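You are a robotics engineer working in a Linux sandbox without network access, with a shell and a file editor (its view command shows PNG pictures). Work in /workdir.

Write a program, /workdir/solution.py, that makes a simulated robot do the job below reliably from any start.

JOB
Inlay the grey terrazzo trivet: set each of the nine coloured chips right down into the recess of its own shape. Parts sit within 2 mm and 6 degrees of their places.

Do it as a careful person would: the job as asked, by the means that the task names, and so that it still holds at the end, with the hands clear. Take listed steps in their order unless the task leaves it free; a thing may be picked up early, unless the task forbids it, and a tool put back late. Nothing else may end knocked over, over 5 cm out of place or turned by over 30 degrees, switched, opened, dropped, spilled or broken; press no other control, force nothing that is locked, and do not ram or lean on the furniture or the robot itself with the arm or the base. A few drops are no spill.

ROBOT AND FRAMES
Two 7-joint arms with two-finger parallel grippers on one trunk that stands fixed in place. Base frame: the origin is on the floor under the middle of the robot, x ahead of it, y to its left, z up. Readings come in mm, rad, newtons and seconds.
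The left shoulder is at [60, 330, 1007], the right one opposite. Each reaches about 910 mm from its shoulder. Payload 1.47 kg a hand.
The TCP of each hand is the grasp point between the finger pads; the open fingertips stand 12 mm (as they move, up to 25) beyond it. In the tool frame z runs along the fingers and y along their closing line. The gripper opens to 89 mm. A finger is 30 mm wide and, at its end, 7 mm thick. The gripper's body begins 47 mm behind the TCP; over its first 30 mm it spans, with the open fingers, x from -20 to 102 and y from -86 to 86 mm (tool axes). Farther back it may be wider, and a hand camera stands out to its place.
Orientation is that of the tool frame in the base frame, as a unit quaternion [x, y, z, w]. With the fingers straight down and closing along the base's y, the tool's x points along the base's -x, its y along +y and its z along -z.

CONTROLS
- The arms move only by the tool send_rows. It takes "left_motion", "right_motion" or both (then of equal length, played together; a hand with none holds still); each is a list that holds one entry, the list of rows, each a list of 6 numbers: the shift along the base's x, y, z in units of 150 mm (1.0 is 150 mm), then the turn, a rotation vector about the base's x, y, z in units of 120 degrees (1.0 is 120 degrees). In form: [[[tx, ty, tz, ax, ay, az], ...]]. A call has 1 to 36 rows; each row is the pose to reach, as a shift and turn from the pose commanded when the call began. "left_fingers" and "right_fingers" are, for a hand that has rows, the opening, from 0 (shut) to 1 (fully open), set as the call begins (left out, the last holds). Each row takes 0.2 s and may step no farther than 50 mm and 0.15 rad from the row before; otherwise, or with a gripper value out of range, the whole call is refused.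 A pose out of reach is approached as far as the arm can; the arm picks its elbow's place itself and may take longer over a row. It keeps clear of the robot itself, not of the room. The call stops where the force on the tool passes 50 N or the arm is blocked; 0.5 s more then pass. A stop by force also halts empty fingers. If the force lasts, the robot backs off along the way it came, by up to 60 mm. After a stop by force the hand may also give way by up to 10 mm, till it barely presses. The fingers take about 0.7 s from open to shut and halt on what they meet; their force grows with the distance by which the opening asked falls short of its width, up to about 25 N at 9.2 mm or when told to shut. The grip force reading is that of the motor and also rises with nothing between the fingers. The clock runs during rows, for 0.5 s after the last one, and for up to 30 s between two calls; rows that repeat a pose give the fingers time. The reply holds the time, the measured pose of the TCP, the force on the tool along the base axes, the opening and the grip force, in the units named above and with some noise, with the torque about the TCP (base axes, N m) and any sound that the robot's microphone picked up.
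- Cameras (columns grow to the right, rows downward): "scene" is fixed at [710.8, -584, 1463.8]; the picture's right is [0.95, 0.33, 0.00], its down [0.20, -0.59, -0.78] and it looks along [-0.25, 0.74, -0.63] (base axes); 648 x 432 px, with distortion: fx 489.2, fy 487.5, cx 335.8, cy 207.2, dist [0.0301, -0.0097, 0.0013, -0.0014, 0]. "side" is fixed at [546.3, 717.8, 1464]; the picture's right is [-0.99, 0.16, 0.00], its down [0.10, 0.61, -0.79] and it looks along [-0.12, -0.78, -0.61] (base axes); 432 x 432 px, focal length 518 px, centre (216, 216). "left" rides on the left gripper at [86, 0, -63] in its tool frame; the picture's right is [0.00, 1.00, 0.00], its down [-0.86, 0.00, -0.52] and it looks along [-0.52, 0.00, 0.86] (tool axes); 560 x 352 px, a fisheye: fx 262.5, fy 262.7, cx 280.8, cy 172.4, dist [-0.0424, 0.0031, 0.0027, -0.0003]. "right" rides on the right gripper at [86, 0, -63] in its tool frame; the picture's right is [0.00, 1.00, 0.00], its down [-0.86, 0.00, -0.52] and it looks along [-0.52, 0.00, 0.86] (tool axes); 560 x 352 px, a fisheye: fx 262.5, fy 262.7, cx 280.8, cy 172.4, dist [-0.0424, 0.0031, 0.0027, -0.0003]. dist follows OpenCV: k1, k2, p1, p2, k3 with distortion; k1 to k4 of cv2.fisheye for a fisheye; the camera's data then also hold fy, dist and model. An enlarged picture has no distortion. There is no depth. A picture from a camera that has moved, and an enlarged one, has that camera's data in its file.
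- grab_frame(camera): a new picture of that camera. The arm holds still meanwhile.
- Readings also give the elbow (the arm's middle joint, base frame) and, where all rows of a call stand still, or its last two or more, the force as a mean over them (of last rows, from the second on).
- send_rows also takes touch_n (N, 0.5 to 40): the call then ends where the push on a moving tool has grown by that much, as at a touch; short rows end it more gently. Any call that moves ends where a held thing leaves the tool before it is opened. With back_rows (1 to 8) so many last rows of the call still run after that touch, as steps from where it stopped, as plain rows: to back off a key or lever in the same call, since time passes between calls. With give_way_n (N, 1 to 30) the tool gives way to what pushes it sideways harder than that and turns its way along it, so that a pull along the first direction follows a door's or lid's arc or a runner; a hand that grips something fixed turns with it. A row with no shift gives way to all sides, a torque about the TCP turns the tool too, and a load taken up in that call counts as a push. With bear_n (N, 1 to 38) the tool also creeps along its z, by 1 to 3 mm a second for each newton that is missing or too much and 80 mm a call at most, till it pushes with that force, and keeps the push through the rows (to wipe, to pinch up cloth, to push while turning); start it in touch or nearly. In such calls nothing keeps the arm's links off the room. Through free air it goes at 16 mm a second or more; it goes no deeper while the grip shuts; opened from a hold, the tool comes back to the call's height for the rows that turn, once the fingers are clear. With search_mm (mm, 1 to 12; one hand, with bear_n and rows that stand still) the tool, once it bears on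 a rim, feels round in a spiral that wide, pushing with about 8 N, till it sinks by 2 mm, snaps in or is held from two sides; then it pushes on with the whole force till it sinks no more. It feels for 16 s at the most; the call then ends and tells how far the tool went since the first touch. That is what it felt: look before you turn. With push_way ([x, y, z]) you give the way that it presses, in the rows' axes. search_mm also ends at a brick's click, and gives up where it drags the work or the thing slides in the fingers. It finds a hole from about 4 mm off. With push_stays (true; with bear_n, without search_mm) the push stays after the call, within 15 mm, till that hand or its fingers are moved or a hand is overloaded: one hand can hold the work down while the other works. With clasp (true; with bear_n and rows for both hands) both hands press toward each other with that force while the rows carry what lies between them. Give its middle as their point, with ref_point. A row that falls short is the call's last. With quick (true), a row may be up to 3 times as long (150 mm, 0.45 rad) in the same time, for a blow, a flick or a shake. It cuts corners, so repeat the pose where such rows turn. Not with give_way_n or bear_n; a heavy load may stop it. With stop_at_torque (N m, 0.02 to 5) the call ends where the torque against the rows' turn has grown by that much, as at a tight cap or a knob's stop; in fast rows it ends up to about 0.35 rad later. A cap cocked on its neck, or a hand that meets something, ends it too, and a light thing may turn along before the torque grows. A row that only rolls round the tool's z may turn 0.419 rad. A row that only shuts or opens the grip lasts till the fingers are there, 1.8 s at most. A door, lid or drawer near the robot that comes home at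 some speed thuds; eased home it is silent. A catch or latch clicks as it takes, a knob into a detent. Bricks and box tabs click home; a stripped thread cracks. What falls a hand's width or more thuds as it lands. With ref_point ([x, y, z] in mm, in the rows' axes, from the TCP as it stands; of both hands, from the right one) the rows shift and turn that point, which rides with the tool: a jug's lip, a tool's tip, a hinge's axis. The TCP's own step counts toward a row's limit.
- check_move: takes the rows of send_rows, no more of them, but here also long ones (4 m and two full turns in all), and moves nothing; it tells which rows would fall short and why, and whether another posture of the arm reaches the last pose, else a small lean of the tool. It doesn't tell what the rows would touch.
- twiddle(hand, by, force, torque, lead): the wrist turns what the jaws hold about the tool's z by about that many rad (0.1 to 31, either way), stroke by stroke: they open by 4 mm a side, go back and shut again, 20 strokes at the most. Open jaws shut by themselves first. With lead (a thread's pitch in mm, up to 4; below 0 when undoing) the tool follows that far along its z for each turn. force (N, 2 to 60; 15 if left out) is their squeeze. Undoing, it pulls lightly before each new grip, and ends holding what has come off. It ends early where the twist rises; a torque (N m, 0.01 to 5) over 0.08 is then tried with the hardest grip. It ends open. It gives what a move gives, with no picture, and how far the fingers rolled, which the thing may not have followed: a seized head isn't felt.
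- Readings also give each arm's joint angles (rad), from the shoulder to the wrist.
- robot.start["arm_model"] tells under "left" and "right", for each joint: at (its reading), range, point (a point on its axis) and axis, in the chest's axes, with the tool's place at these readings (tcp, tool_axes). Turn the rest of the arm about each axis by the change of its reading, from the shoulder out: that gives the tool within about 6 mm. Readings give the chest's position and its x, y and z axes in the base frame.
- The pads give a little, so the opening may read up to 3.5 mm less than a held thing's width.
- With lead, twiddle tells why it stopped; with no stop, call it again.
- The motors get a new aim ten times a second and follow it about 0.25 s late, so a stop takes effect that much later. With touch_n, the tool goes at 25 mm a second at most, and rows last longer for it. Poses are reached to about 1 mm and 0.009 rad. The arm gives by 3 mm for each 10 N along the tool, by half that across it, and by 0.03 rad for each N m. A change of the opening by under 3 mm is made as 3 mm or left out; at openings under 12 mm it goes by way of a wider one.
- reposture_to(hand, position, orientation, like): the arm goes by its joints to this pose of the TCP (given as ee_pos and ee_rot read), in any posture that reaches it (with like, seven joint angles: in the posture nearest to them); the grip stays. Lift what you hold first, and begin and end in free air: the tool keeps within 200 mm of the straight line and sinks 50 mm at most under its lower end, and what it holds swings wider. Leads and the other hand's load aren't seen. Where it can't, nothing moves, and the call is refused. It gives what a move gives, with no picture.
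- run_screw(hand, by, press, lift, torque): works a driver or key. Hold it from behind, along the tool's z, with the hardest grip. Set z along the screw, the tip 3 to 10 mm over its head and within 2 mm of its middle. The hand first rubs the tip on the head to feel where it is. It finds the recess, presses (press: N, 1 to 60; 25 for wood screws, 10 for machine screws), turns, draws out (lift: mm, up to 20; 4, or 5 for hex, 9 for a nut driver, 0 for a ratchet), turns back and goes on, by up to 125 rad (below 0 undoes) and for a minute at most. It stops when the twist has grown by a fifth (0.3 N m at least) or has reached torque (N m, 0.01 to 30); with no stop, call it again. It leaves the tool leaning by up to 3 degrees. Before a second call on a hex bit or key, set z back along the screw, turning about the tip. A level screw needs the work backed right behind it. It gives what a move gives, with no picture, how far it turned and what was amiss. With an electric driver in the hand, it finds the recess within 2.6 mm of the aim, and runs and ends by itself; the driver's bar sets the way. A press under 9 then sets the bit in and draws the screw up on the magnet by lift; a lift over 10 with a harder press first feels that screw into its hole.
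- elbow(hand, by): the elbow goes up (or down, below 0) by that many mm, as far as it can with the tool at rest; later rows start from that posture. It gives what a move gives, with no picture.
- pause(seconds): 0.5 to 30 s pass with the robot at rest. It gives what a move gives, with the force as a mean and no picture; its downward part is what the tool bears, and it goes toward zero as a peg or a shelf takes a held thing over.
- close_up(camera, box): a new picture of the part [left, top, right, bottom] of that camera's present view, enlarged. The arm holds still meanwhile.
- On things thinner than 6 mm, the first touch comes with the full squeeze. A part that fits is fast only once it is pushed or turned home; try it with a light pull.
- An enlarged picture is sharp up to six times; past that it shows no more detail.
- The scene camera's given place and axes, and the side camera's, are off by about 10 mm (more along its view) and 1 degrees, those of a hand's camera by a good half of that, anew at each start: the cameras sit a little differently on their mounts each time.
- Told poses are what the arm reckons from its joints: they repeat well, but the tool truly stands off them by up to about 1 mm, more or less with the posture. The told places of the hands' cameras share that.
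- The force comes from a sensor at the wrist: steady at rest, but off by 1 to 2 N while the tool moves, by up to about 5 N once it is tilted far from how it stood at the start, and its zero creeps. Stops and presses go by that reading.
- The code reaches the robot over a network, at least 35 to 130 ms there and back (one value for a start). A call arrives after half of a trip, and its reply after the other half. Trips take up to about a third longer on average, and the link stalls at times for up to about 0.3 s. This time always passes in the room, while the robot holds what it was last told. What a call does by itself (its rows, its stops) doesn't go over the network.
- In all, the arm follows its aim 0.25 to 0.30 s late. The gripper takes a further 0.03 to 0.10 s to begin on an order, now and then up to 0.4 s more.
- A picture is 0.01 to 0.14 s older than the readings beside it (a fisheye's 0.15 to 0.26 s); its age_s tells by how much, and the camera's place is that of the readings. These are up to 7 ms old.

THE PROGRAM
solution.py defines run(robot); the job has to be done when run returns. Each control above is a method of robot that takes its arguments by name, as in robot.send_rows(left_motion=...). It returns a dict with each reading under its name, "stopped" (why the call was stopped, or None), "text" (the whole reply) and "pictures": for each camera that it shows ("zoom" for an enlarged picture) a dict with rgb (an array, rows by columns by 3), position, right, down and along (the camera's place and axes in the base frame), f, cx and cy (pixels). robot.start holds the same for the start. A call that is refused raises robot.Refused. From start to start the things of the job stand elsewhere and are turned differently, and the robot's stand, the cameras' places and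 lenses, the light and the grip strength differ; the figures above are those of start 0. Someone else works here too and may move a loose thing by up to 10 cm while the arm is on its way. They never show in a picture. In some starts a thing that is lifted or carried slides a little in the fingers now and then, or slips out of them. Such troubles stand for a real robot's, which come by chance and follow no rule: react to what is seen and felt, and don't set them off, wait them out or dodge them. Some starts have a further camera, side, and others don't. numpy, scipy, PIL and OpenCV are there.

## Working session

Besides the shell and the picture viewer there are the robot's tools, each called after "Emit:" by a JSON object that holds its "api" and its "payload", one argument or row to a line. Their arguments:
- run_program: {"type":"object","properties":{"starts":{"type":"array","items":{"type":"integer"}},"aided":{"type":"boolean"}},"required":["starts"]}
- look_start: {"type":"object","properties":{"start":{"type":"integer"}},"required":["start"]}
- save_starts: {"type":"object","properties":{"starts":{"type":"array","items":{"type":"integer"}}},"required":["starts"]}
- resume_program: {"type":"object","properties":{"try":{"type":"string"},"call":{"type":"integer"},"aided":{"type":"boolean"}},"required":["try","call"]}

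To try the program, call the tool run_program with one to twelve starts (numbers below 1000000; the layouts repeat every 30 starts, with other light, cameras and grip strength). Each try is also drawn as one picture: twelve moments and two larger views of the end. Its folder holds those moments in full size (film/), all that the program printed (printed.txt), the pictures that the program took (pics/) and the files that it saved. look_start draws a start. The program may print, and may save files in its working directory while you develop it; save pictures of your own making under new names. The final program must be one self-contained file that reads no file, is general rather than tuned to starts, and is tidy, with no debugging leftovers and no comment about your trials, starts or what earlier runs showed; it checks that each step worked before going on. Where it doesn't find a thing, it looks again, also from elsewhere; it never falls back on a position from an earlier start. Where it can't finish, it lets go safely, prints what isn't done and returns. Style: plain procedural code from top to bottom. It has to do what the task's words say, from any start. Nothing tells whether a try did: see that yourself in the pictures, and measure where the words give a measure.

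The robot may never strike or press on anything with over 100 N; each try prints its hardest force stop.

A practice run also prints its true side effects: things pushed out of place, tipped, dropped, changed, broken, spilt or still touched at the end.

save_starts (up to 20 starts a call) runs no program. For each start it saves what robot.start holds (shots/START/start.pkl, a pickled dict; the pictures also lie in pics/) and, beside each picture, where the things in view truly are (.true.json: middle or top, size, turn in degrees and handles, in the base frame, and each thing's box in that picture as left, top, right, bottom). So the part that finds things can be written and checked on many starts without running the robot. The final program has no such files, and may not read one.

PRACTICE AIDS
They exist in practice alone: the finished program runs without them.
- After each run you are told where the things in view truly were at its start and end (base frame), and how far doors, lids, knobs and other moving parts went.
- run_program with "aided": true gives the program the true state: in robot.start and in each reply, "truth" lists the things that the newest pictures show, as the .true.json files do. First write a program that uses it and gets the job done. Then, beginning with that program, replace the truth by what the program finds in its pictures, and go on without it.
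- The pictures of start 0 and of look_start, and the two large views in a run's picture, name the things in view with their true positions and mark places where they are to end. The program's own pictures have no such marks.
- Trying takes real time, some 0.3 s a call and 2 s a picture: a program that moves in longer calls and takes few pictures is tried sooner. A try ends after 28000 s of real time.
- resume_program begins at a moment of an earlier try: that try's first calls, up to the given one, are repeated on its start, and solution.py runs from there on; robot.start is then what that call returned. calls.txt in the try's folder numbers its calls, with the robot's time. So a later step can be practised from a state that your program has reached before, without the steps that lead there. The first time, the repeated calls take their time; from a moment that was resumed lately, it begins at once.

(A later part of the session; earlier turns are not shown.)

View /workdir/v/m0.png

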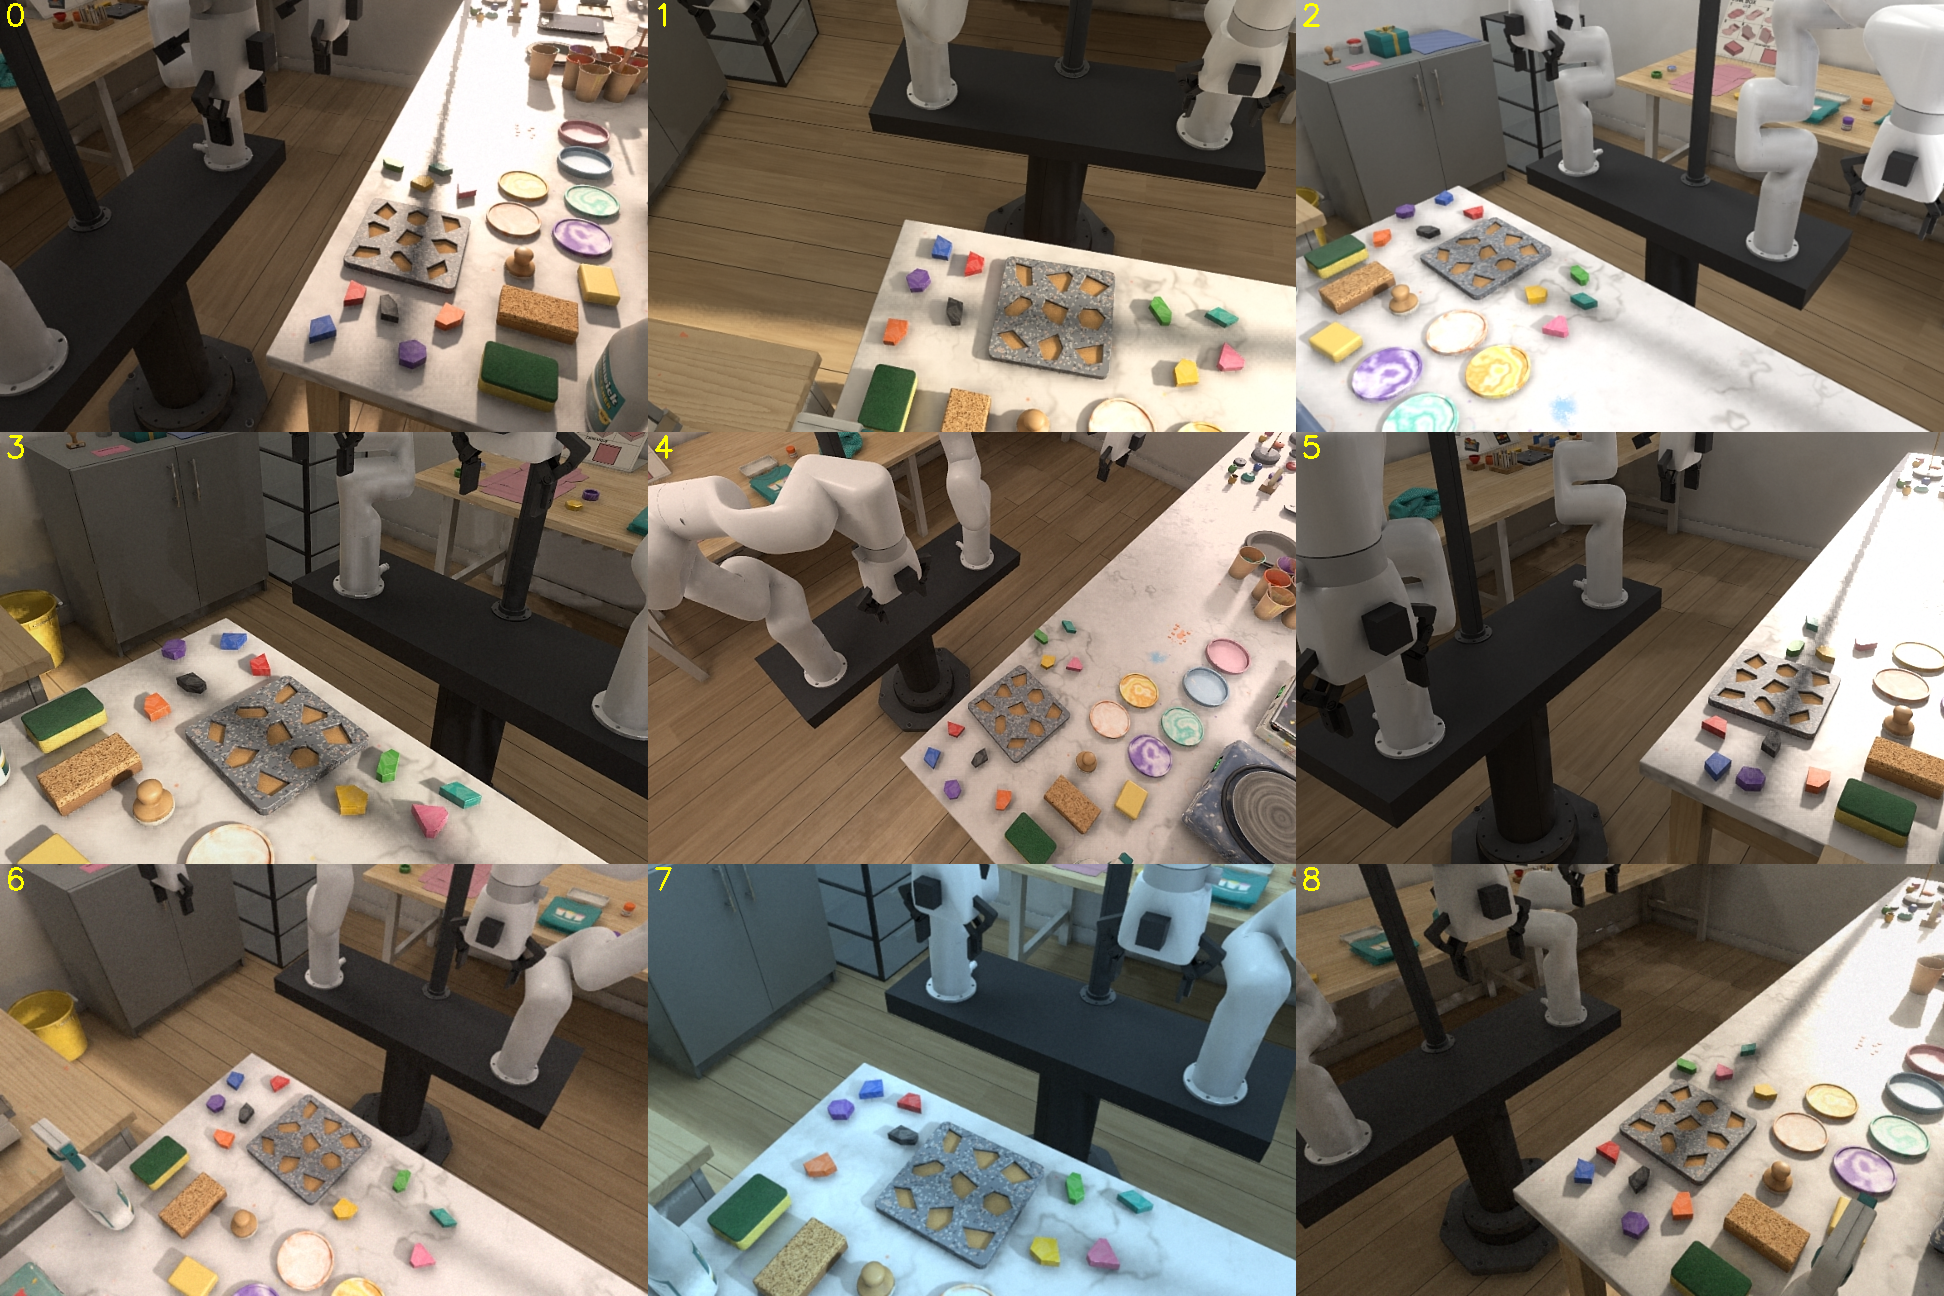

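View /workdir/v/m1.png

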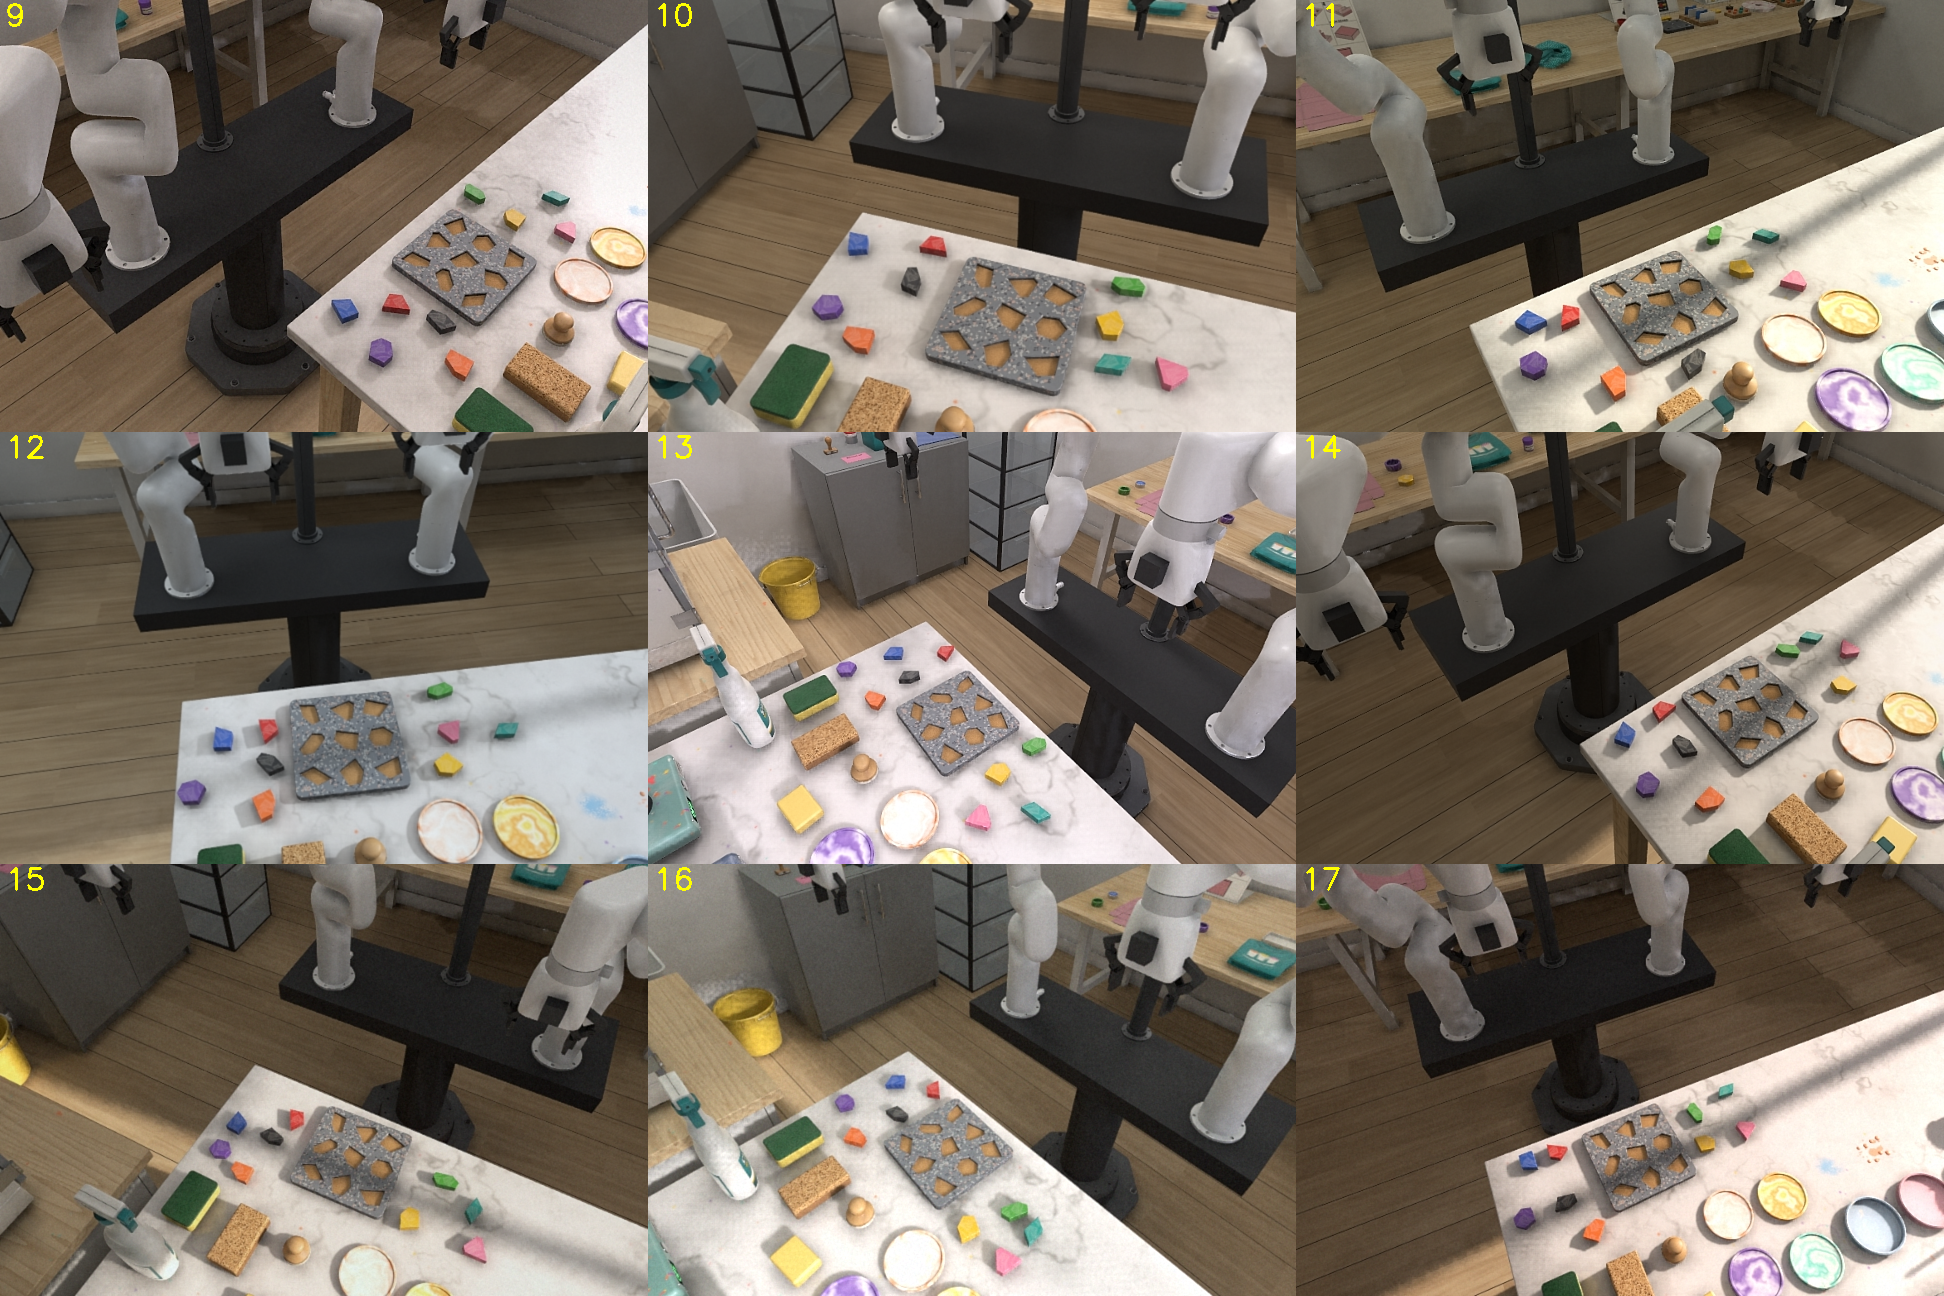

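```bash
cd /workdir; cat > solution.py <<'EOF'
import numpy as np, pickle
from scipy.spatial.transform import Rotation as Rot

DOWN = Rot.from_quat([0,1,0,0])
def run(robot):
    st = {'r': robot.start}
    cmd = {h:(np.array(robot.start[h+'_ee_pos']), Rot.from_quat(robot.start[h+'_ee_rot'])) for h in ('left','right')}
    log=[]
    def move(h,p,R,fingers=None,**kw):
        p0,R0=cmd[h]
        d=np.array(p)-p0; w=(R*R0.inv()).as_rotvec()
        n=max(1,int(np.ceil(max(np.linalg.norm(d)/40,np.linalg.norm(w)/0.13))))
        rows=[list(d*k/n/150)+list(w*k/n/np.radians(120)) for k in range(1,n+1)]
        rows+= [rows[-1]]*2
        a={h+'_motion':[rows]}
        if fingers is not None: a[h+'_fingers']=fingers
        r=robot.send_rows(**a,**kw)
        cmd[h]=(np.array(p,float),R)
        print(r['text'], list(r['pictures']))
        return r
    def snap(h,tag,box=None):
        r=robot.grab_frame(camera=h) if box is None else robot.close_up(camera=h,box=box)
        print(tag,r['text'],{k:{a:(b if a!='rgb' else b.shape) for a,b in v.items()} for k,v in r['pictures'].items()})
        log.append((tag,h,box,dict(r)))
    T={t['name']:t for t in robot.start['truth']}
    c=np.array(T['grey terrazzo trivet']['centre'])
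    tilt=Rot.from_rotvec([0,np.radians(31),0])
    h='right'
    move(h,[c[0]+20,c[1],1000],tilt*DOWN)
    snap(h,'top')
    snap(h,'topz',[160,60,400,300])
    snap(h,'topz2',[220,112,340,232])
    move(h,[c[0],c[1],940],DOWN)
    snap(h,'d')
    snap(h,'dz',[160,60,400,300])
    move(h,[c[0],c[1],940],DOWN,fingers=0.3)
    snap(h,'d3')
    snap(h,'d3z',[190,200,370,350])
    snap('scene','sc')
    for n in ['red','black','orange','purple','blue']:
        p=np.array(T[n+' chip']['centre'])
        move(h,[p[0],p[1],930],DOWN,fingers=1)
        snap(h,n,[220,112,340,232])
    pickle.dump(log,open('log.pkl','wb'))
EOF
```

```text
(no output)
```

Emit:
{"api": "run_program", "payload": {
  "starts": [0],
  "aided": true
}}

```text
start 0: the program ran to its end; ended at 16 s after 21 calls; force stops 0; side effects: none; picture: runs/002_start0/film.png
truly, at the start (base frame, mm): grey terrazzo trivet middle [610.0, 50.0, 857.0], turned -90.0 degrees; red chip middle [559.0, -105.0, 858.0], turned -86.0 degrees; yellow chip middle [595.0, 231.0, 858.0], turned 61.0 degrees; teal chip middle [619.0, 294.0, 858.0], turned -20.0 degrees; purple chip middle [669.0, -181.0, 858.0], turned 106.0 degrees; orange chip middle [708.0, -101.0, 858.0], turned -103.0 degrees; green chip middle [519.0, 277.0, 858.0], turned 171.0 degrees; blue chip middle [530.0, -186.0, 858.0], turned -140.0 degrees; pink chip middle [684.0, 237.0, 858.0], turned 102.0 degrees; black chip middle [616.0, -114.0, 858.0], turned 109.0 degrees
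truly, at the end (base frame, mm): grey terrazzo trivet middle [610.0, 50.0, 857.0], turned -90.0 degrees; red chip middle [559.0, -105.0, 858.0], turned -86.0 degrees; yellow chip middle [595.0, 231.0, 858.0], turned 61.0 degrees; teal chip middle [619.0, 294.0, 858.0], turned -20.0 degrees; purple chip middle [669.0, -181.0, 858.0], turned 106.0 degrees; orange chip middle [708.0, -101.0, 858.0], turned -103.0 degrees; green chip middle [519.0, 277.0, 858.0], turned 171.0 degrees; blue chip middle [530.0, -186.0, 858.0], turned -140.0 degrees; pink chip middle [684.0, 237.0, 858.0], turned 102.0 degrees; black chip middle [616.0, -114.0, 858.0], turned 109.0 degrees; sponge middle [810.0, -170.0, 866.0]; sanding block middle [830.0, -50.0, 865.0], turned 0.0 degrees
truly, parts that move: spray bottle trigger turns from 0 (shut) to 20 (open) degrees: -0 at the start, -0 to -0 on the way, -0 at the end
[7.374e-01, 3.000e-04, 6.755e-01]), 'along': array([ 0.6755, -0.0023, -0.7374]), 'f': 1176.9, 'cx': 283.8, 'cy': 282.0, 'age_s': 0.176, 'rgb': (560, 560, 3)}}
clock: 13.6
left_ee_pos: [383.5, 259.1, 1088.5]
left_ee_rot: [0.0, 1.0, 0.0, 0.0]
left_force: [-0.3, 0.0, 0.1]
left_mean force: [-0.23, 0.05, 0.02]
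left_wrist_torque: [0.0, -0.04, -0.01]
left_grip_width: 88.8
left_gripper_force: 0.1
left_joint angles: [0.888, -0.581, -0.482, 2.149, -0.257, 1.522, -2.651]
left_elbow: [2.2, 440.0, 1277.9]
right_ee_pos: [577.4, -232.5, 978.7]
right_ee_rot: [0.0, 0.995, -0.002, 0.099]
right_force: [0.0, 0.1, -0.2]
right_mean force: [-0.1, -0.17, -0.13]
right_wrist_torque: [-0.03, 0.0, -0.01]
right_grip_width: 88.8
right_gripper_force: 0.0
right_joint angles: [0.471, 0.045, -0.274, 2.012, -0.038, 0.892, -2.92]
right_elbow: [123.1, -313.9, 1297.0]
right joints allow a turn about the tool's z of: [5.934, 0.0]
chest position: [0.1, -0.0, 1006.9]
chest axes: [[1.0, 0.0, 0.0], [0.0, 1.0, 0.0], [0.0, 0.0, 1.0]] []
purple 4.48 times; it has an f, cx and cy of its own {'zoom': {'position': array([ 480. , -231.4, 1025.5]), 'right': array([ 8.0e-04,  1.0e+00, -2.3e-03]), 'down': array([0.7374, 0.0009, 0.6755]), 'along': array([ 0.6755, -0.0022, -0.7374]), 'f': 1176.9, 'cx': 283.8, 'cy': 282.0, 'age_s': 0.177, 'rgb': (560, 560, 3)}}
clock: 15.5
left_ee_pos: [383.4, 259.0, 1088.5]
left_ee_rot: [0.0, 1.0, 0.0, 0.0]
left_force: [-0.2, 0.0, 0.1]
left_mean force: [-0.17, 0.0, 0.09]
left_wrist_torque: [0.0, -0.02, 0.0]
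left_grip_width: 88.8
left_gripper_force: 0.0
left_joint angles: [0.888, -0.581, -0.482, 2.149, -0.257, 1.522, -2.651]
left_elbow: [2.2, 440.0, 1277.9]
right_ee_pos: [437.7, -238.0, 979.0]
right_ee_rot: [0.0, 0.995, -0.002, 0.099]
right_force: [0.2, 0.0, -0.1]
right_mean force: [-0.52, 0.01, -0.03]
right_wrist_torque: [-0.01, 0.02, 0.01]
right_grip_width: 88.8
right_gripper_force: 0.2
right_joint angles: [0.538, -0.436, -0.25, 2.468, -0.209, 0.916, -2.726]
right_elbow: [0.2, -380.9, 1294.1]
right joints allow a turn about the tool's z of: [6.283, -1.047]
chest position: [0.1, -0.0, 1006.9]
chest axes: [[1.0, 0.0, 0.0], [0.0, 1.0, 0.0], [0.0, 0.0, 1.0]] []
blue 4.48 times; it has an f, cx and cy of its own {'zoom': {'position': array([ 340.8, -237. , 1025.9]), 'right': array([ 0.0012,  1.    , -0.0024]), 'down': array([7.374e-01, 7.000e-04, 6.755e-01]), 'along': array([ 0.6755, -0.0026, -0.7374]), 'f': 1176.9, 'cx': 283.8, 'cy': 282.0, 'age_s': 0.169, 'rgb': (560, 560, 3)}}
```

```bash
cd /workdir; ls -R runs; cat runs/002_start0/calls.txt; grep -v "^left_\|^chest" runs/002_start0/printed.txt | cut -c1-400 | head -70
```

```text
runs:
002_start0

runs/002_start0:
calls.txt
film
film.png
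log.pkl
pics
printed.txt
solution.py

runs/002_start0/film:
00_0s.png
01_0s.png
02_6s.png
03_6s.png
04_6s.png
05_7s.png
06_7s.png
07_12s.png
08_12s.png
09_12s.png
10_16s.png
11_16s.png

runs/002_start0/pics:
000_left.json
000_left.png
000_right.json
000_right.png
000_scene.json
000_scene.png
000_side.json
000_side.png
002_right.json
002_right.png
003_zoom.json
003_zoom.png
004_zoom.json
004_zoom.png
006_right.json
006_right.png
007_zoom.json
007_zoom.png
010_right.json
010_right.png
011_zoom.json
011_zoom.png
012_scene.json
012_scene.png
014_zoom.json
014_zoom.png
016_zoom.json
016_zoom.png
019_zoom.json
019_zoom.png
021_zoom.json
021_zoom.png
023_zoom.json
023_zoom.png
1 2.1 s send_rows
2 2.1 s grab_frame
3 2.2 s close_up
4 2.3 s close_up
5 4.5 s send_rows
6 4.5 s grab_frame
7 4.6 s close_up
8 6.5 s send_rows
9 6.5 s grab_frame
10 6.6 s close_up
11 6.7 s grab_frame
12 8.7 s send_rows
13 8.8 s close_up
14 10.2 s send_rows
15 10.3 s close_up
16 11.9 s send_rows
17 12.0 s close_up
18 13.6 s send_rows
19 13.7 s close_up
20 15.5 s send_rows
21 15.6 s close_up
clock: 2.1
right_ee_pos: [538.6, -1.7, 1048.8]
right_ee_rot: [-0.003, 0.986, 0.0, -0.169]
right_force: [-0.1, 0.1, 0.2]
right_wrist_torque: [-0.03, -0.03, 0.01]
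right_grip_width: 88.8
right_gripper_force: 0.0
right_joint angles: [0.536, 0.935, -0.087, 0.372, 0.262, 2.128, -2.566]
right_elbow: [291.9, -198.0, 1138.9]
right hand out of reach, approached as far as the arm can: row 6 (row 6: the arm is stretched; short by 37.0 mm and 0.07 rad)
right joints allow a turn about the tool's z of: [5.76, -0.524]
top taken {'right': {'position': array([ 478. ,   -1.2, 1139.2]), 'right': array([-0.0054,  1.    ,  0.0014]), 'down': array([0.9793, 0.005 , 0.2022]), 'along': array([ 0.2022,  0.0024, -0.9793]), 'f': 262.5, 'cx': 280.8, 'cy': 172.4, 'fy': 262.7, 'dist': array([-0.0424,  0.0031,  0.0027, -0.0003]), 'model': 'fisheye', 'age_s': 0.173, 'rgb': (352, 560, 3)}}
topz 1.93 times; it has an f, cx and cy of its own {'zoom': {'position': array([ 478. ,   -1.2, 1139.1]), 'right': array([-0.0056,  1.    ,  0.0012]), 'down': array([0.9794, 0.0052, 0.2017]), 'along': array([ 0.2017,  0.0023, -0.9794]), 'f': 505.5, 'cx': 282.1, 'cy': 258.7, 'age_s': 0.186, 'rgb': (560, 560, 3)}}
topz2 4.48 times; it has an f, cx and cy of its own {'zoom': {'position': array([ 4.780e+02, -1.100e+00,  1.139e+03]), 'right': array([-0.0056,  1.    ,  0.0011]), 'down': array([0.9794, 0.0053, 0.2016]), 'along': array([ 0.2016,  0.0022, -0.9794]), 'f': 1176.9, 'cx': 283.8, 'cy': 282.0, 'age_s': 0.166, 'rgb': (560, 560, 3)}}
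clock: 4.5
right_ee_pos: [518.2, -2.0, 989.3]
right_ee_rot: [0.001, 0.995, 0.0, 0.099]
right_force: [0.1, -0.1, 0.0]
right_mean force: [0.36, 0.05, -0.37]
right_wrist_torque: [0.01, 0.02, 0.0]
right_grip_width: 88.8
right_gripper_force: 0.1
right_joint angles: [0.745, 0.183, -0.087, 1.799, -0.127, 1.007, -2.419]
right_elbow: [140.1, -262.0, 1286.0]
right joints allow a turn about the tool's z of: [5.585, -0.698]
d taken {'right': {'position': array([ 420.6,   -1.1, 1036.1]), 'right': array([ 1.5e-03,  1.0e+00, -3.0e-04]), 'down': array([ 0.7373, -0.0009,  0.6755]), 'along': array([ 0.6755, -0.0013, -0.7373]), 'f': 262.5, 'cx': 280.8, 'cy': 172.4, 'fy': 262.7, 'dist': array([-0.0424,  0.0031,  0.0027, -0.0003]), 'model': 'fisheye', 'age_s': 0.185, 'rgb': (352, 560, 3)}}
dz 1.93 times; it has an f, cx and cy of its own {'zoom': {'position': array([ 420.6,   -1.1, 1036.1]), 'right': array([ 1.5e-03,  1.0e+00, -3.0e-04]), 'down': array([ 0.7373, -0.0009,  0.6755]), 'along': array([ 0.6755, -0.0013, -0.7373]), 'f': 505.5, 'cx': 282.1, 'cy': 258.7, 'age_s': 0.175, 'rgb': (560, 560, 3)}}
clock: 6.5
right_ee_pos: [518.3, -2.0, 989.3]
right_ee_rot: [0.001, 0.995, 0.0, 0.099]
right_force: [0.0, 0.0, -0.1]
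right_mean force: [0.07, -0.01, -0.06]
right_wrist_torque: [-0.01, 0.0, 0.01]
right_grip_width: 26.9
right_gripper_force: 0.0
right_joint angles: [0.745, 0.183, -0.087, 1.799, -0.126, 1.007, -2.419]
right_elbow: [140.1, -262.0, 1286.0]
right joints allow a turn about the tool's z of: [5.585, -0.698]
d3 taken {'right': {'position': array([ 420.7,   -1.1, 1036.2]), 'right': array([ 1.6e-03,  1.0e+00, -2.0e-04]), 'down': array([ 0.7373, -0.0011,  0.6755]), 'along': array([ 0.6755, -0.0013, -0.7373]), 'f': 262.5, 'cx': 280.8, 'cy': 172.4, 'fy': 262.7, 'dist': array([-0.0424,  0.0031,  0.0027, -0.0003]), 'model': 'fisheye', 'age_s': 0.177, 'rgb': (352, 560, 3)}}
d3z 2.40 times; it has an f, cx and cy of its own {'zoom': {'position': array([ 420.7,   -1.1, 1036.2]), 'right': array([ 1.6e-03,  1.0e+00, -2.0e-04]), 'down': array([ 0.7373, -0.0011,  0.6755]), 'along': array([ 0.6755, -0.0013, -0.7373]), 'f': 630.1, 'cx': 282.7, 'cy': -29.9, 'age_s': 0.157, 'rgb': (560, 560, 3)}}
sc taken {'scene': {'position': array([ 710.8, -584. , 1463.8]), 'right': array([0.9456, 0.3254, 0.    ]), 'down': array([ 0.2039, -0.5927, -0.7792]), 'along': array([-0.2535,  0.7368, -0.6268]), 'f': 489.2, 'cx': 335.8, 'cy': 207.2, 'fy': 487.5, 'dist': array([ 0.0301, -0.0097,  0.0013, -0.0014,  0.    ]), 'model': 'radial', 'age_s': 0.048, 'rgb': (432, 648, 3)}}
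clock: 8.7
right_ee_pos: [467.0, -156.6, 979.3]
right_ee_rot: [0.0, 0.995, -0.002, 0.099]
right_force: [0.2, 0.2, -0.2]
right_mean force: [-0.09, -0.3, -0.11]
right_wrist_torque: [-0.03, 0.02, 0.02]
right_grip_width: 88.8
right_gripper_force: 0.0
right_joint angles: [0.623, -0.227, -0.175, 2.293, -0.164, 0.901, -2.599]
right_elbow: [51.9, -347.2, 1304.2]
right joints allow a turn about the tool's z of: [5.76, -0.524]
red 4.48 times; it has an f, cx and cy of its own {'zoom': {'position': array([ 369.9, -155.6, 1026.2]), 'right': array([ 9.0e-04,  1.0e+00, -2.6e-03]), 'down': array([0.7372, 0.0011, 0.6757]), 'along': array([ 0.6757, -0.0026, -0.7372]), 'f': 1176.9, 'cx': 283.8, 'cy': 282.0, 'age_s': 0.173, 'rgb': (560, 560, 3)}}
clock: 10.2
right_ee_pos: [523.8, -165.5, 978.9]
right_ee_rot: [0.0, 0.995, -0.002, 0.099]
right_force: [-0.2, -0.1, -0.1]
right_mean force: [0.23, -0.08, 0.07]
right_wrist_torque: [0.02, -0.03, 0.02]
right_grip_width: 88.8
right_gripper_force: 0.1
right_joint angles: [0.599, -0.063, -0.225, 2.129, -0.115, 0.892, -2.705]
right_elbow: [94.3, -320.9, 1302.9]
right joints allow a turn about the tool's z of: [5.76, -0.349]
black 4.48 times; it has an f, cx and cy of its own {'zoom': {'position': array([ 426.7, -164.4, 1025.6]), 'right': array([ 0.0011,  1.    , -0.0026]), 'down': array([0.7376, 0.0009, 0.6752]), 'along': array([ 0.6752, -0.0026, -0.7376]), 'f': 1176.9, 'cx': 283.8, 'cy': 282.0, 'age_s': 0.174, 'rgb': (560, 560, 3)}}
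clock: 11.9
right_ee_pos: [616.3, -152.3, 979.4]
right_ee_rot: [0.0, 0.995, -0.001, 0.099]
right_force: [-0.1, -0.1, -0.3]
right_mean force: [0.37, 0.12, -0.13]
```

View /workdir/runs/002_start0/pics/007_zoom.png

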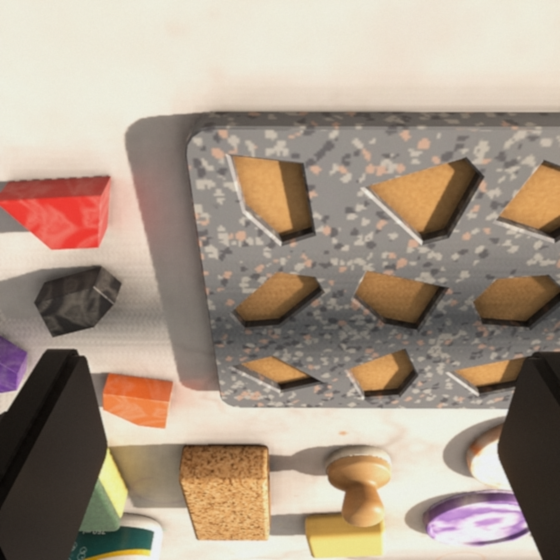

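View /workdir/runs/002_start0/pics/010_right.png

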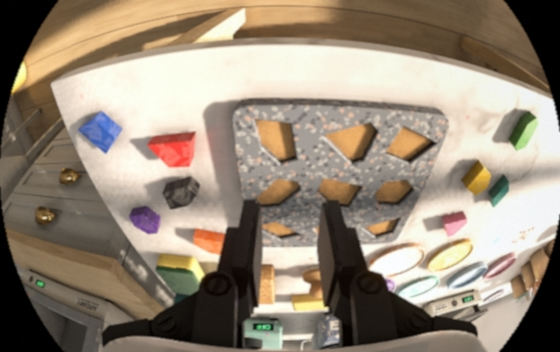

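View /workdir/runs/002_start0/film.png

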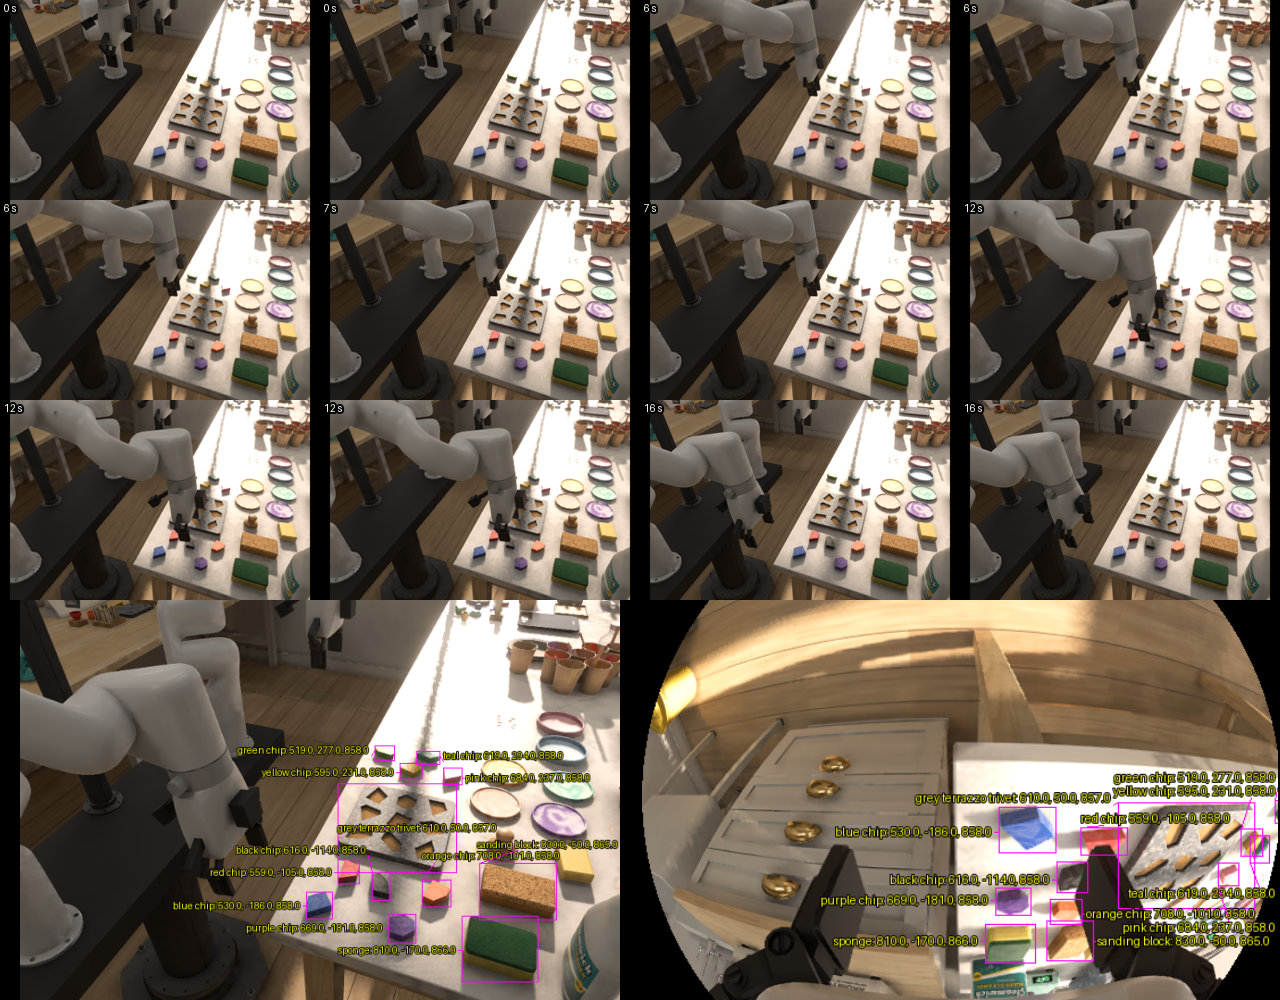

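```bash
cd /workdir; cat > lib.py <<'EOF'
import numpy as np, cv2, pickle, json, glob
from scipy.spatial.transform import Rotation as Rot
def camR(c): 
    M=np.array([c['right'],c['down'],c['along']],float).T
    u,_,v=np.linalg.svd(M); return u@v
def project(c,P,R=None,t=None):
    R=camR(c) if R is None else R; t=np.asarray(c['position']) if t is None else t
    q=(np.asarray(P,float)-t)@R
    z=np.maximum(q[...,2],1e-6); x=q[...,0]/z; y=q[...,1]/z
    m=c.get('model'); d=c.get('dist')
    if m=='fisheye':
        r=np.hypot(x,y)+1e-12; th=np.arctan(r); t2=th*th
        s=th*(1+t2*(d[0]+t2*(d[1]+t2*(d[2]+t2*d[3]))))/r; x=x*s;y=y*s
    elif m=='radial':
        r2=x*x+y*y; s=1+r2*(d[0]+r2*(d[1]+r2*d[4]))
        x,y=x*s+2*d[2]*x*y+d[3]*(r2+2*x*x), y*s+d[2]*(r2+2*y*y)+2*d[3]*x*y
    return np.stack([c['f']*x+c['cx'],c.get('fy',c['f'])*y+c['cy']],-1)
def ortho(c,centre,half,z,res,yaw=0,R=None,t=None):
    n=int(2*half/res); g=(np.arange(n)-(n-1)/2)*res
    X,Y=np.meshgrid(-g,-g,indexing='ij')
    cs,sn=np.cos(yaw),np.sin(yaw)
    P=np.stack([centre[0]+cs*X-sn*Y,centre[1]+sn*X+cs*Y,np.full_like(X,z)],-1)
    uv=project(c,P,R,t).astype(np.float32)
    return cv2.remap(c['rgb'],uv[...,0],uv[...,1],cv2.INTER_CUBIC)
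def truth(i):
    T={}
    for f in glob.glob(f'/workdir/shots/{i}/pics/*.true.json'):
        for t in json.load(open(f))['things']: T[t['name']]=t
    return T
def save(name,im): cv2.imwrite(f'/workdir/v/{name}.png',np.ascontiguousarray(im[...,::-1]))
def tile(ims,n):
    h=max(i.shape[0] for i in ims); w=max(i.shape[1] for i in ims)
    ims=[np.pad(i,((0,h-i.shape[0]),(0,w-i.shape[1]),(0,0))) for i in ims]
    while len(ims)%n: ims.append(np.zeros_like(ims[0]))
    return np.vstack([np.hstack(ims[j:j+n]) for j in range(0,len(ims),n)])
EOF
python3 -c "
from lib import *
ims=[]
for i in range(20):
    s=pickle.load(open(f'shots/{i}/start.pkl','rb')); t=truth(i)['grey terrazzo trivet']
    ims.append(ortho(s['pictures']['scene'],t['centre'],125,864,1,np.radians(t['yaw']+90)))
save('a',tile(ims,5))
"
```

```text
(no output)
```

View /workdir/v/a.png

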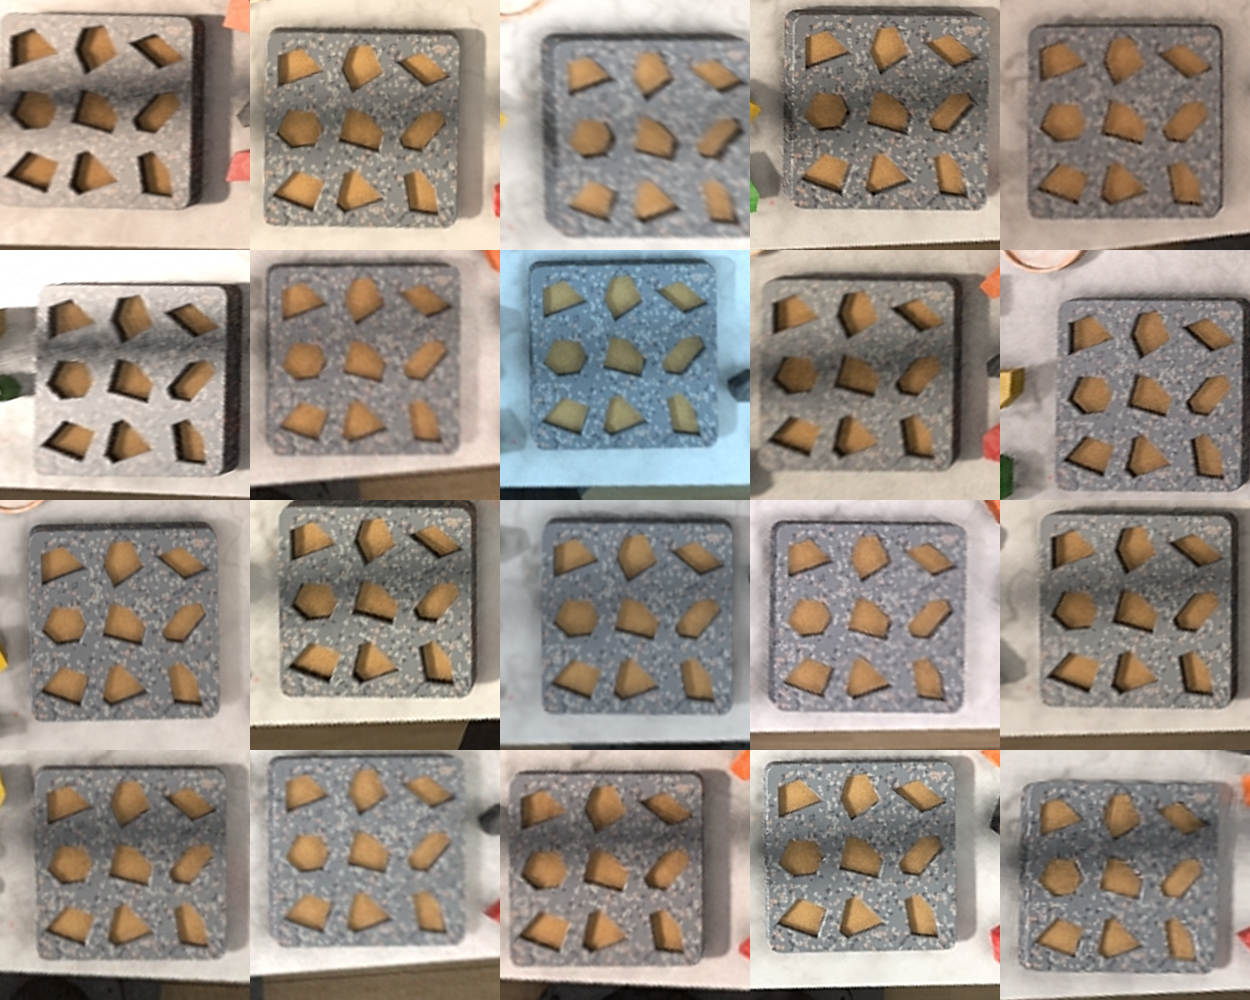

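```bash
cd /workdir; cat > explore_head.py <<'EOF'
import numpy as np, pickle
from scipy.spatial.transform import Rotation as Rot

DOWN = Rot.from_quat([0,1,0,0])
def ori(yaw,lean): return Rot.from_euler('z',yaw)*Rot.from_euler('y',lean)*DOWN
class X:
    def __init__(s,robot):
        s.robot=robot; s.r=robot.start; s.log=[]; s.yaw={}; s.lean={}
        for h in ('left','right'):
            p=s.r[h+'_ee_pos']; sy=330 if h=='left' else -330
            az=np.arctan2(p[1]-sy,p[0]-60); q7=s.r[h+'_joint angles'][6]
            y=(az+np.pi+q7) if h=='left' else (az-np.pi-q7)
            s.yaw[h]=2*np.pi*round(y/2/np.pi); s.lean[h]=0
    def pose(s,h): return np.array(s.r[h+'_ee_pos']),Rot.from_quat(s.r[h+'_ee_rot'])
    def move(s,h,p,yaw=None,lean=None,fingers=None,hold=2,step=40,**kw):
        yaw=s.yaw[h] if yaw is None else np.radians(yaw); lean=s.lean[h] if lean is None else np.radians(lean)
        p=np.array(p,float)
        parts=int(np.ceil(max(abs(yaw-s.yaw[h])/2.5,1e-3)))
        for j in range(parts):
            p0,R0=s.pose(h); f=1/(parts-j)
            p1=p0+(p-p0)*f; y1=s.yaw[h]+(yaw-s.yaw[h])*f; l1=s.lean[h]+(lean-s.lean[h])*f
            n=max(1,int(np.ceil(max(np.linalg.norm(p1-p0)/step,np.hypot(y1-s.yaw[h],l1-s.lean[h])/0.12))))
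            rows=[list((p1-p0)*k/n/150)+list((ori(s.yaw[h]+(y1-s.yaw[h])*k/n,s.lean[h]+(l1-s.lean[h])*k/n)*R0.inv()).as_rotvec()/np.radians(120)) for k in range(1,n+1)]
            rows+=[rows[-1]]*hold
            a={h+'_motion':[rows]}
            if fingers is not None: a[h+'_fingers']=fingers
            s.r=s.robot.send_rows(**a,**kw)
            s.yaw[h]=y1; s.lean[h]=l1
        print('move',h,p,np.degrees([yaw,lean]).round(),'->',s.r[h+'_ee_pos'],'stopped',s.r['stopped'],[l for l in s.r['text'].split('\n') if 'reach' in l], s.r[h+'_joint angles'], s.r[h+'_force'],s.r[h+'_grip_width'])
        return s.r
    def snap(s,cam,tag,box=None):
        r=s.robot.grab_frame(camera=cam) if box is None else s.robot.close_up(camera=cam,box=[int(b) for b in box])
        pic=list(r['pictures'].values())[0]
        s.log.append(dict(tag=tag,cam=cam,box=box,pic=pic,r={k:v for k,v in s.r.items() if k!='pictures'},truth=r.get('truth'),keys=list(r)))
        return pic
    def aim(s,h,target,dist,yaw,lean):
        R=ori(np.radians(yaw),np.radians(lean))
        p=np.array(target)-R.apply(np.array([86,0,-63])+dist*np.array([-0.5157,0,0.8567]))
        s.move(h,p,yaw,lean)
    def zoom(s,h,tag,half):
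        return s.snap(h,tag,[280-half,172-half,280+half,172+half])
EOF
cat explore_head.py - > solution.py <<'EOF'
def run(robot):
    x=X(robot)
    T={t['name']:t for t in robot.start['truth']}
    c=np.array(T['grey terrazzo trivet']['centre'])+[0,0,7]
    h='right'
    x.move(h,[450,-150,1050],-60,0)
    for yaw,lean,d in [(-30,0,230),(-90,0,230),(-120,15,230),(-150,31,230),(-180,31,260),(-180,15,200),(-225,20,230),(-270,5,200),(-320,-10,230)]:
        x.aim(h,c,d,yaw,lean); x.zoom(h,'cal',110); 
    x.snap(h,'full')
    for i in (-1,0,1):
        for j in (-1,0,1):
            x.aim(h,c+[58*i,58*j,0],150,-180,31); x.zoom(h,f'rec{i}{j}',60)
    for n in ['red','black','orange','purple','blue']:
        p=np.array(T[n+' chip']['centre'])+[0,0,8]
        x.aim(h,p,150,-180,31); x.zoom(h,n,50)
        x.aim(h,p,150,-140,0); x.zoom(h,n+'_o',50)
    x.move(h,[400,-300,1050],-90,0)
    h='left'
    x.move(h,[450,250,1050],60,0)
    for yaw,lean,d in [(30,0,230),(90,0,230),(120,15,230),(150,31,230),(180,31,260),(180,15,200),(225,20,230),(270,5,200),(310,-10,230)]:
        x.aim(h,c,d,yaw,lean); x.zoom(h,'cal',110); 
    for n in ['yellow','teal','green','pink']:
        p=np.array(T[n+' chip']['centre'])+[0,0,8]
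        x.aim(h,p,150,180,31); x.zoom(h,n,50)
        x.aim(h,p,150,140,0); x.zoom(h,n+'_o',50)
    x.move(h,[560,420,930],180,0)
    for f in (1,0.6,0.35,0.0):
        x.move(h,[560,420,930],180,0,fingers=f,hold=5)
        x.snap(h,f'fing{f}'); x.snap(h,f'fingz{f}',[200,190,360,350])
    for f in (0.0,0.35,0.6):
        x.move(h,[560,420,900],180,0,fingers=f,hold=5)
        x.move(h,[560,420,850],180,0,touch_n=3,step=4)
        print(x.r['text'])
        x.move(h,[560,420,900],180,0)
    pickle.dump(x.log,open('log.pkl','wb'))
EOF
```

```text
(no output)
```

Emit:
{"api": "run_program", "payload": {
  "starts": [0],
  "aided": true
}}

```text
start 0: the program crashed; ended at 8 s after 6 calls; force stops 0; side effects: none; picture: runs/003_start0/film.png
truly, at the start (base frame, mm): grey terrazzo trivet middle [610.0, 50.0, 857.0], turned -90.0 degrees; red chip middle [559.0, -105.0, 858.0], turned -86.0 degrees; yellow chip middle [595.0, 231.0, 858.0], turned 61.0 degrees; teal chip middle [619.0, 294.0, 858.0], turned -20.0 degrees; purple chip middle [669.0, -181.0, 858.0], turned 106.0 degrees; orange chip middle [708.0, -101.0, 858.0], turned -103.0 degrees; green chip middle [519.0, 277.0, 858.0], turned 171.0 degrees; blue chip middle [530.0, -186.0, 858.0], turned -140.0 degrees; pink chip middle [684.0, 237.0, 858.0], turned 102.0 degrees; black chip middle [616.0, -114.0, 858.0], turned 109.0 degrees
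truly, at the end (base frame, mm): grey terrazzo trivet middle [610.0, 50.0, 857.0], turned -90.0 degrees; red chip middle [559.0, -105.0, 858.0], turned -86.0 degrees; yellow chip middle [595.0, 231.0, 858.0], turned 61.0 degrees; teal chip middle [619.0, 294.0, 858.0], turned -20.0 degrees; purple chip middle [669.0, -181.0, 858.0], turned 106.0 degrees; orange chip middle [708.0, -101.0, 858.0], turned -103.0 degrees; green chip middle [519.0, 277.0, 858.0], turned 171.0 degrees; blue chip middle [530.0, -186.0, 858.0], turned -140.0 degrees; pink chip middle [684.0, 237.0, 858.0], turned 102.0 degrees; black chip middle [616.0, -114.0, 858.0], turned 109.0 degrees; felt wax buffer middle [800.0, 50.0, 873.0], turned -90.0 degrees; orange coaster middle [780.0, 180.0, 855.0], turned -90.0 degrees; sanding block middle [830.0, -50.0, 865.0], turned 0.0 degrees; yellow coaster middle [790.0, 300.0, 855.0], turned -90.0 degrees; purple coaster middle [900.0, 170.0, 855.0], turned -90.0 degrees; block of beeswax middle [920.0, 50.0, 861.0], turned -82.0 degrees
move right [ 450. -150. 1050.] [-60.   0.] -> [450.3, -150.3, 1050.0] stopped None [] [0.567, -0.169, -0.126, 1.983, -0.019, 1.326, -1.651] [0.0, 0.0, 0.0] 88.8
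move right [581.75804556  66.3055     998.041     ] [-30.   0.] -> [581.2, 66.5, 998.3] stopped None [] [0.641, 0.719, 0.019, 0.925, -0.016, 1.499, -1.958] [-0.2, 0.0, 0.0] 88.8
move right [610.     82.611 998.041] [-90.   0.] -> [605.8, 79.8, 996.9] stopped None ['right hand out of reach, approached as far as the arm can: row 9 (row 9: the arm is stretched; short by 6.0 mm and 0.122 rad)'] [0.663, 1.037, -0.093, 0.374, 0.077, 1.724, -1.056] [-0.2, 0.1, 0.2] 88.8
Traceback (most recent call last):
  File "solution.py", line 49, in run
    x.aim(h,c,d,yaw,lean); x.zoom(h,'cal',110);
    ~~~~~^^^^^^^^^^^^^^^^
  File "solution.py", line 39, in aim
    s.move(h,p,yaw,lean)
    ~~~~~~^^^^^^^^^^^^^^
  File "solution.py", line 27, in move
    s.r=s.robot.send_rows(**a,**kw)
        ~~~~~~~~~~~~~~~~~^^^^^^^^^^
Refused: row 1 steps farther than a row can; nothing moved
```

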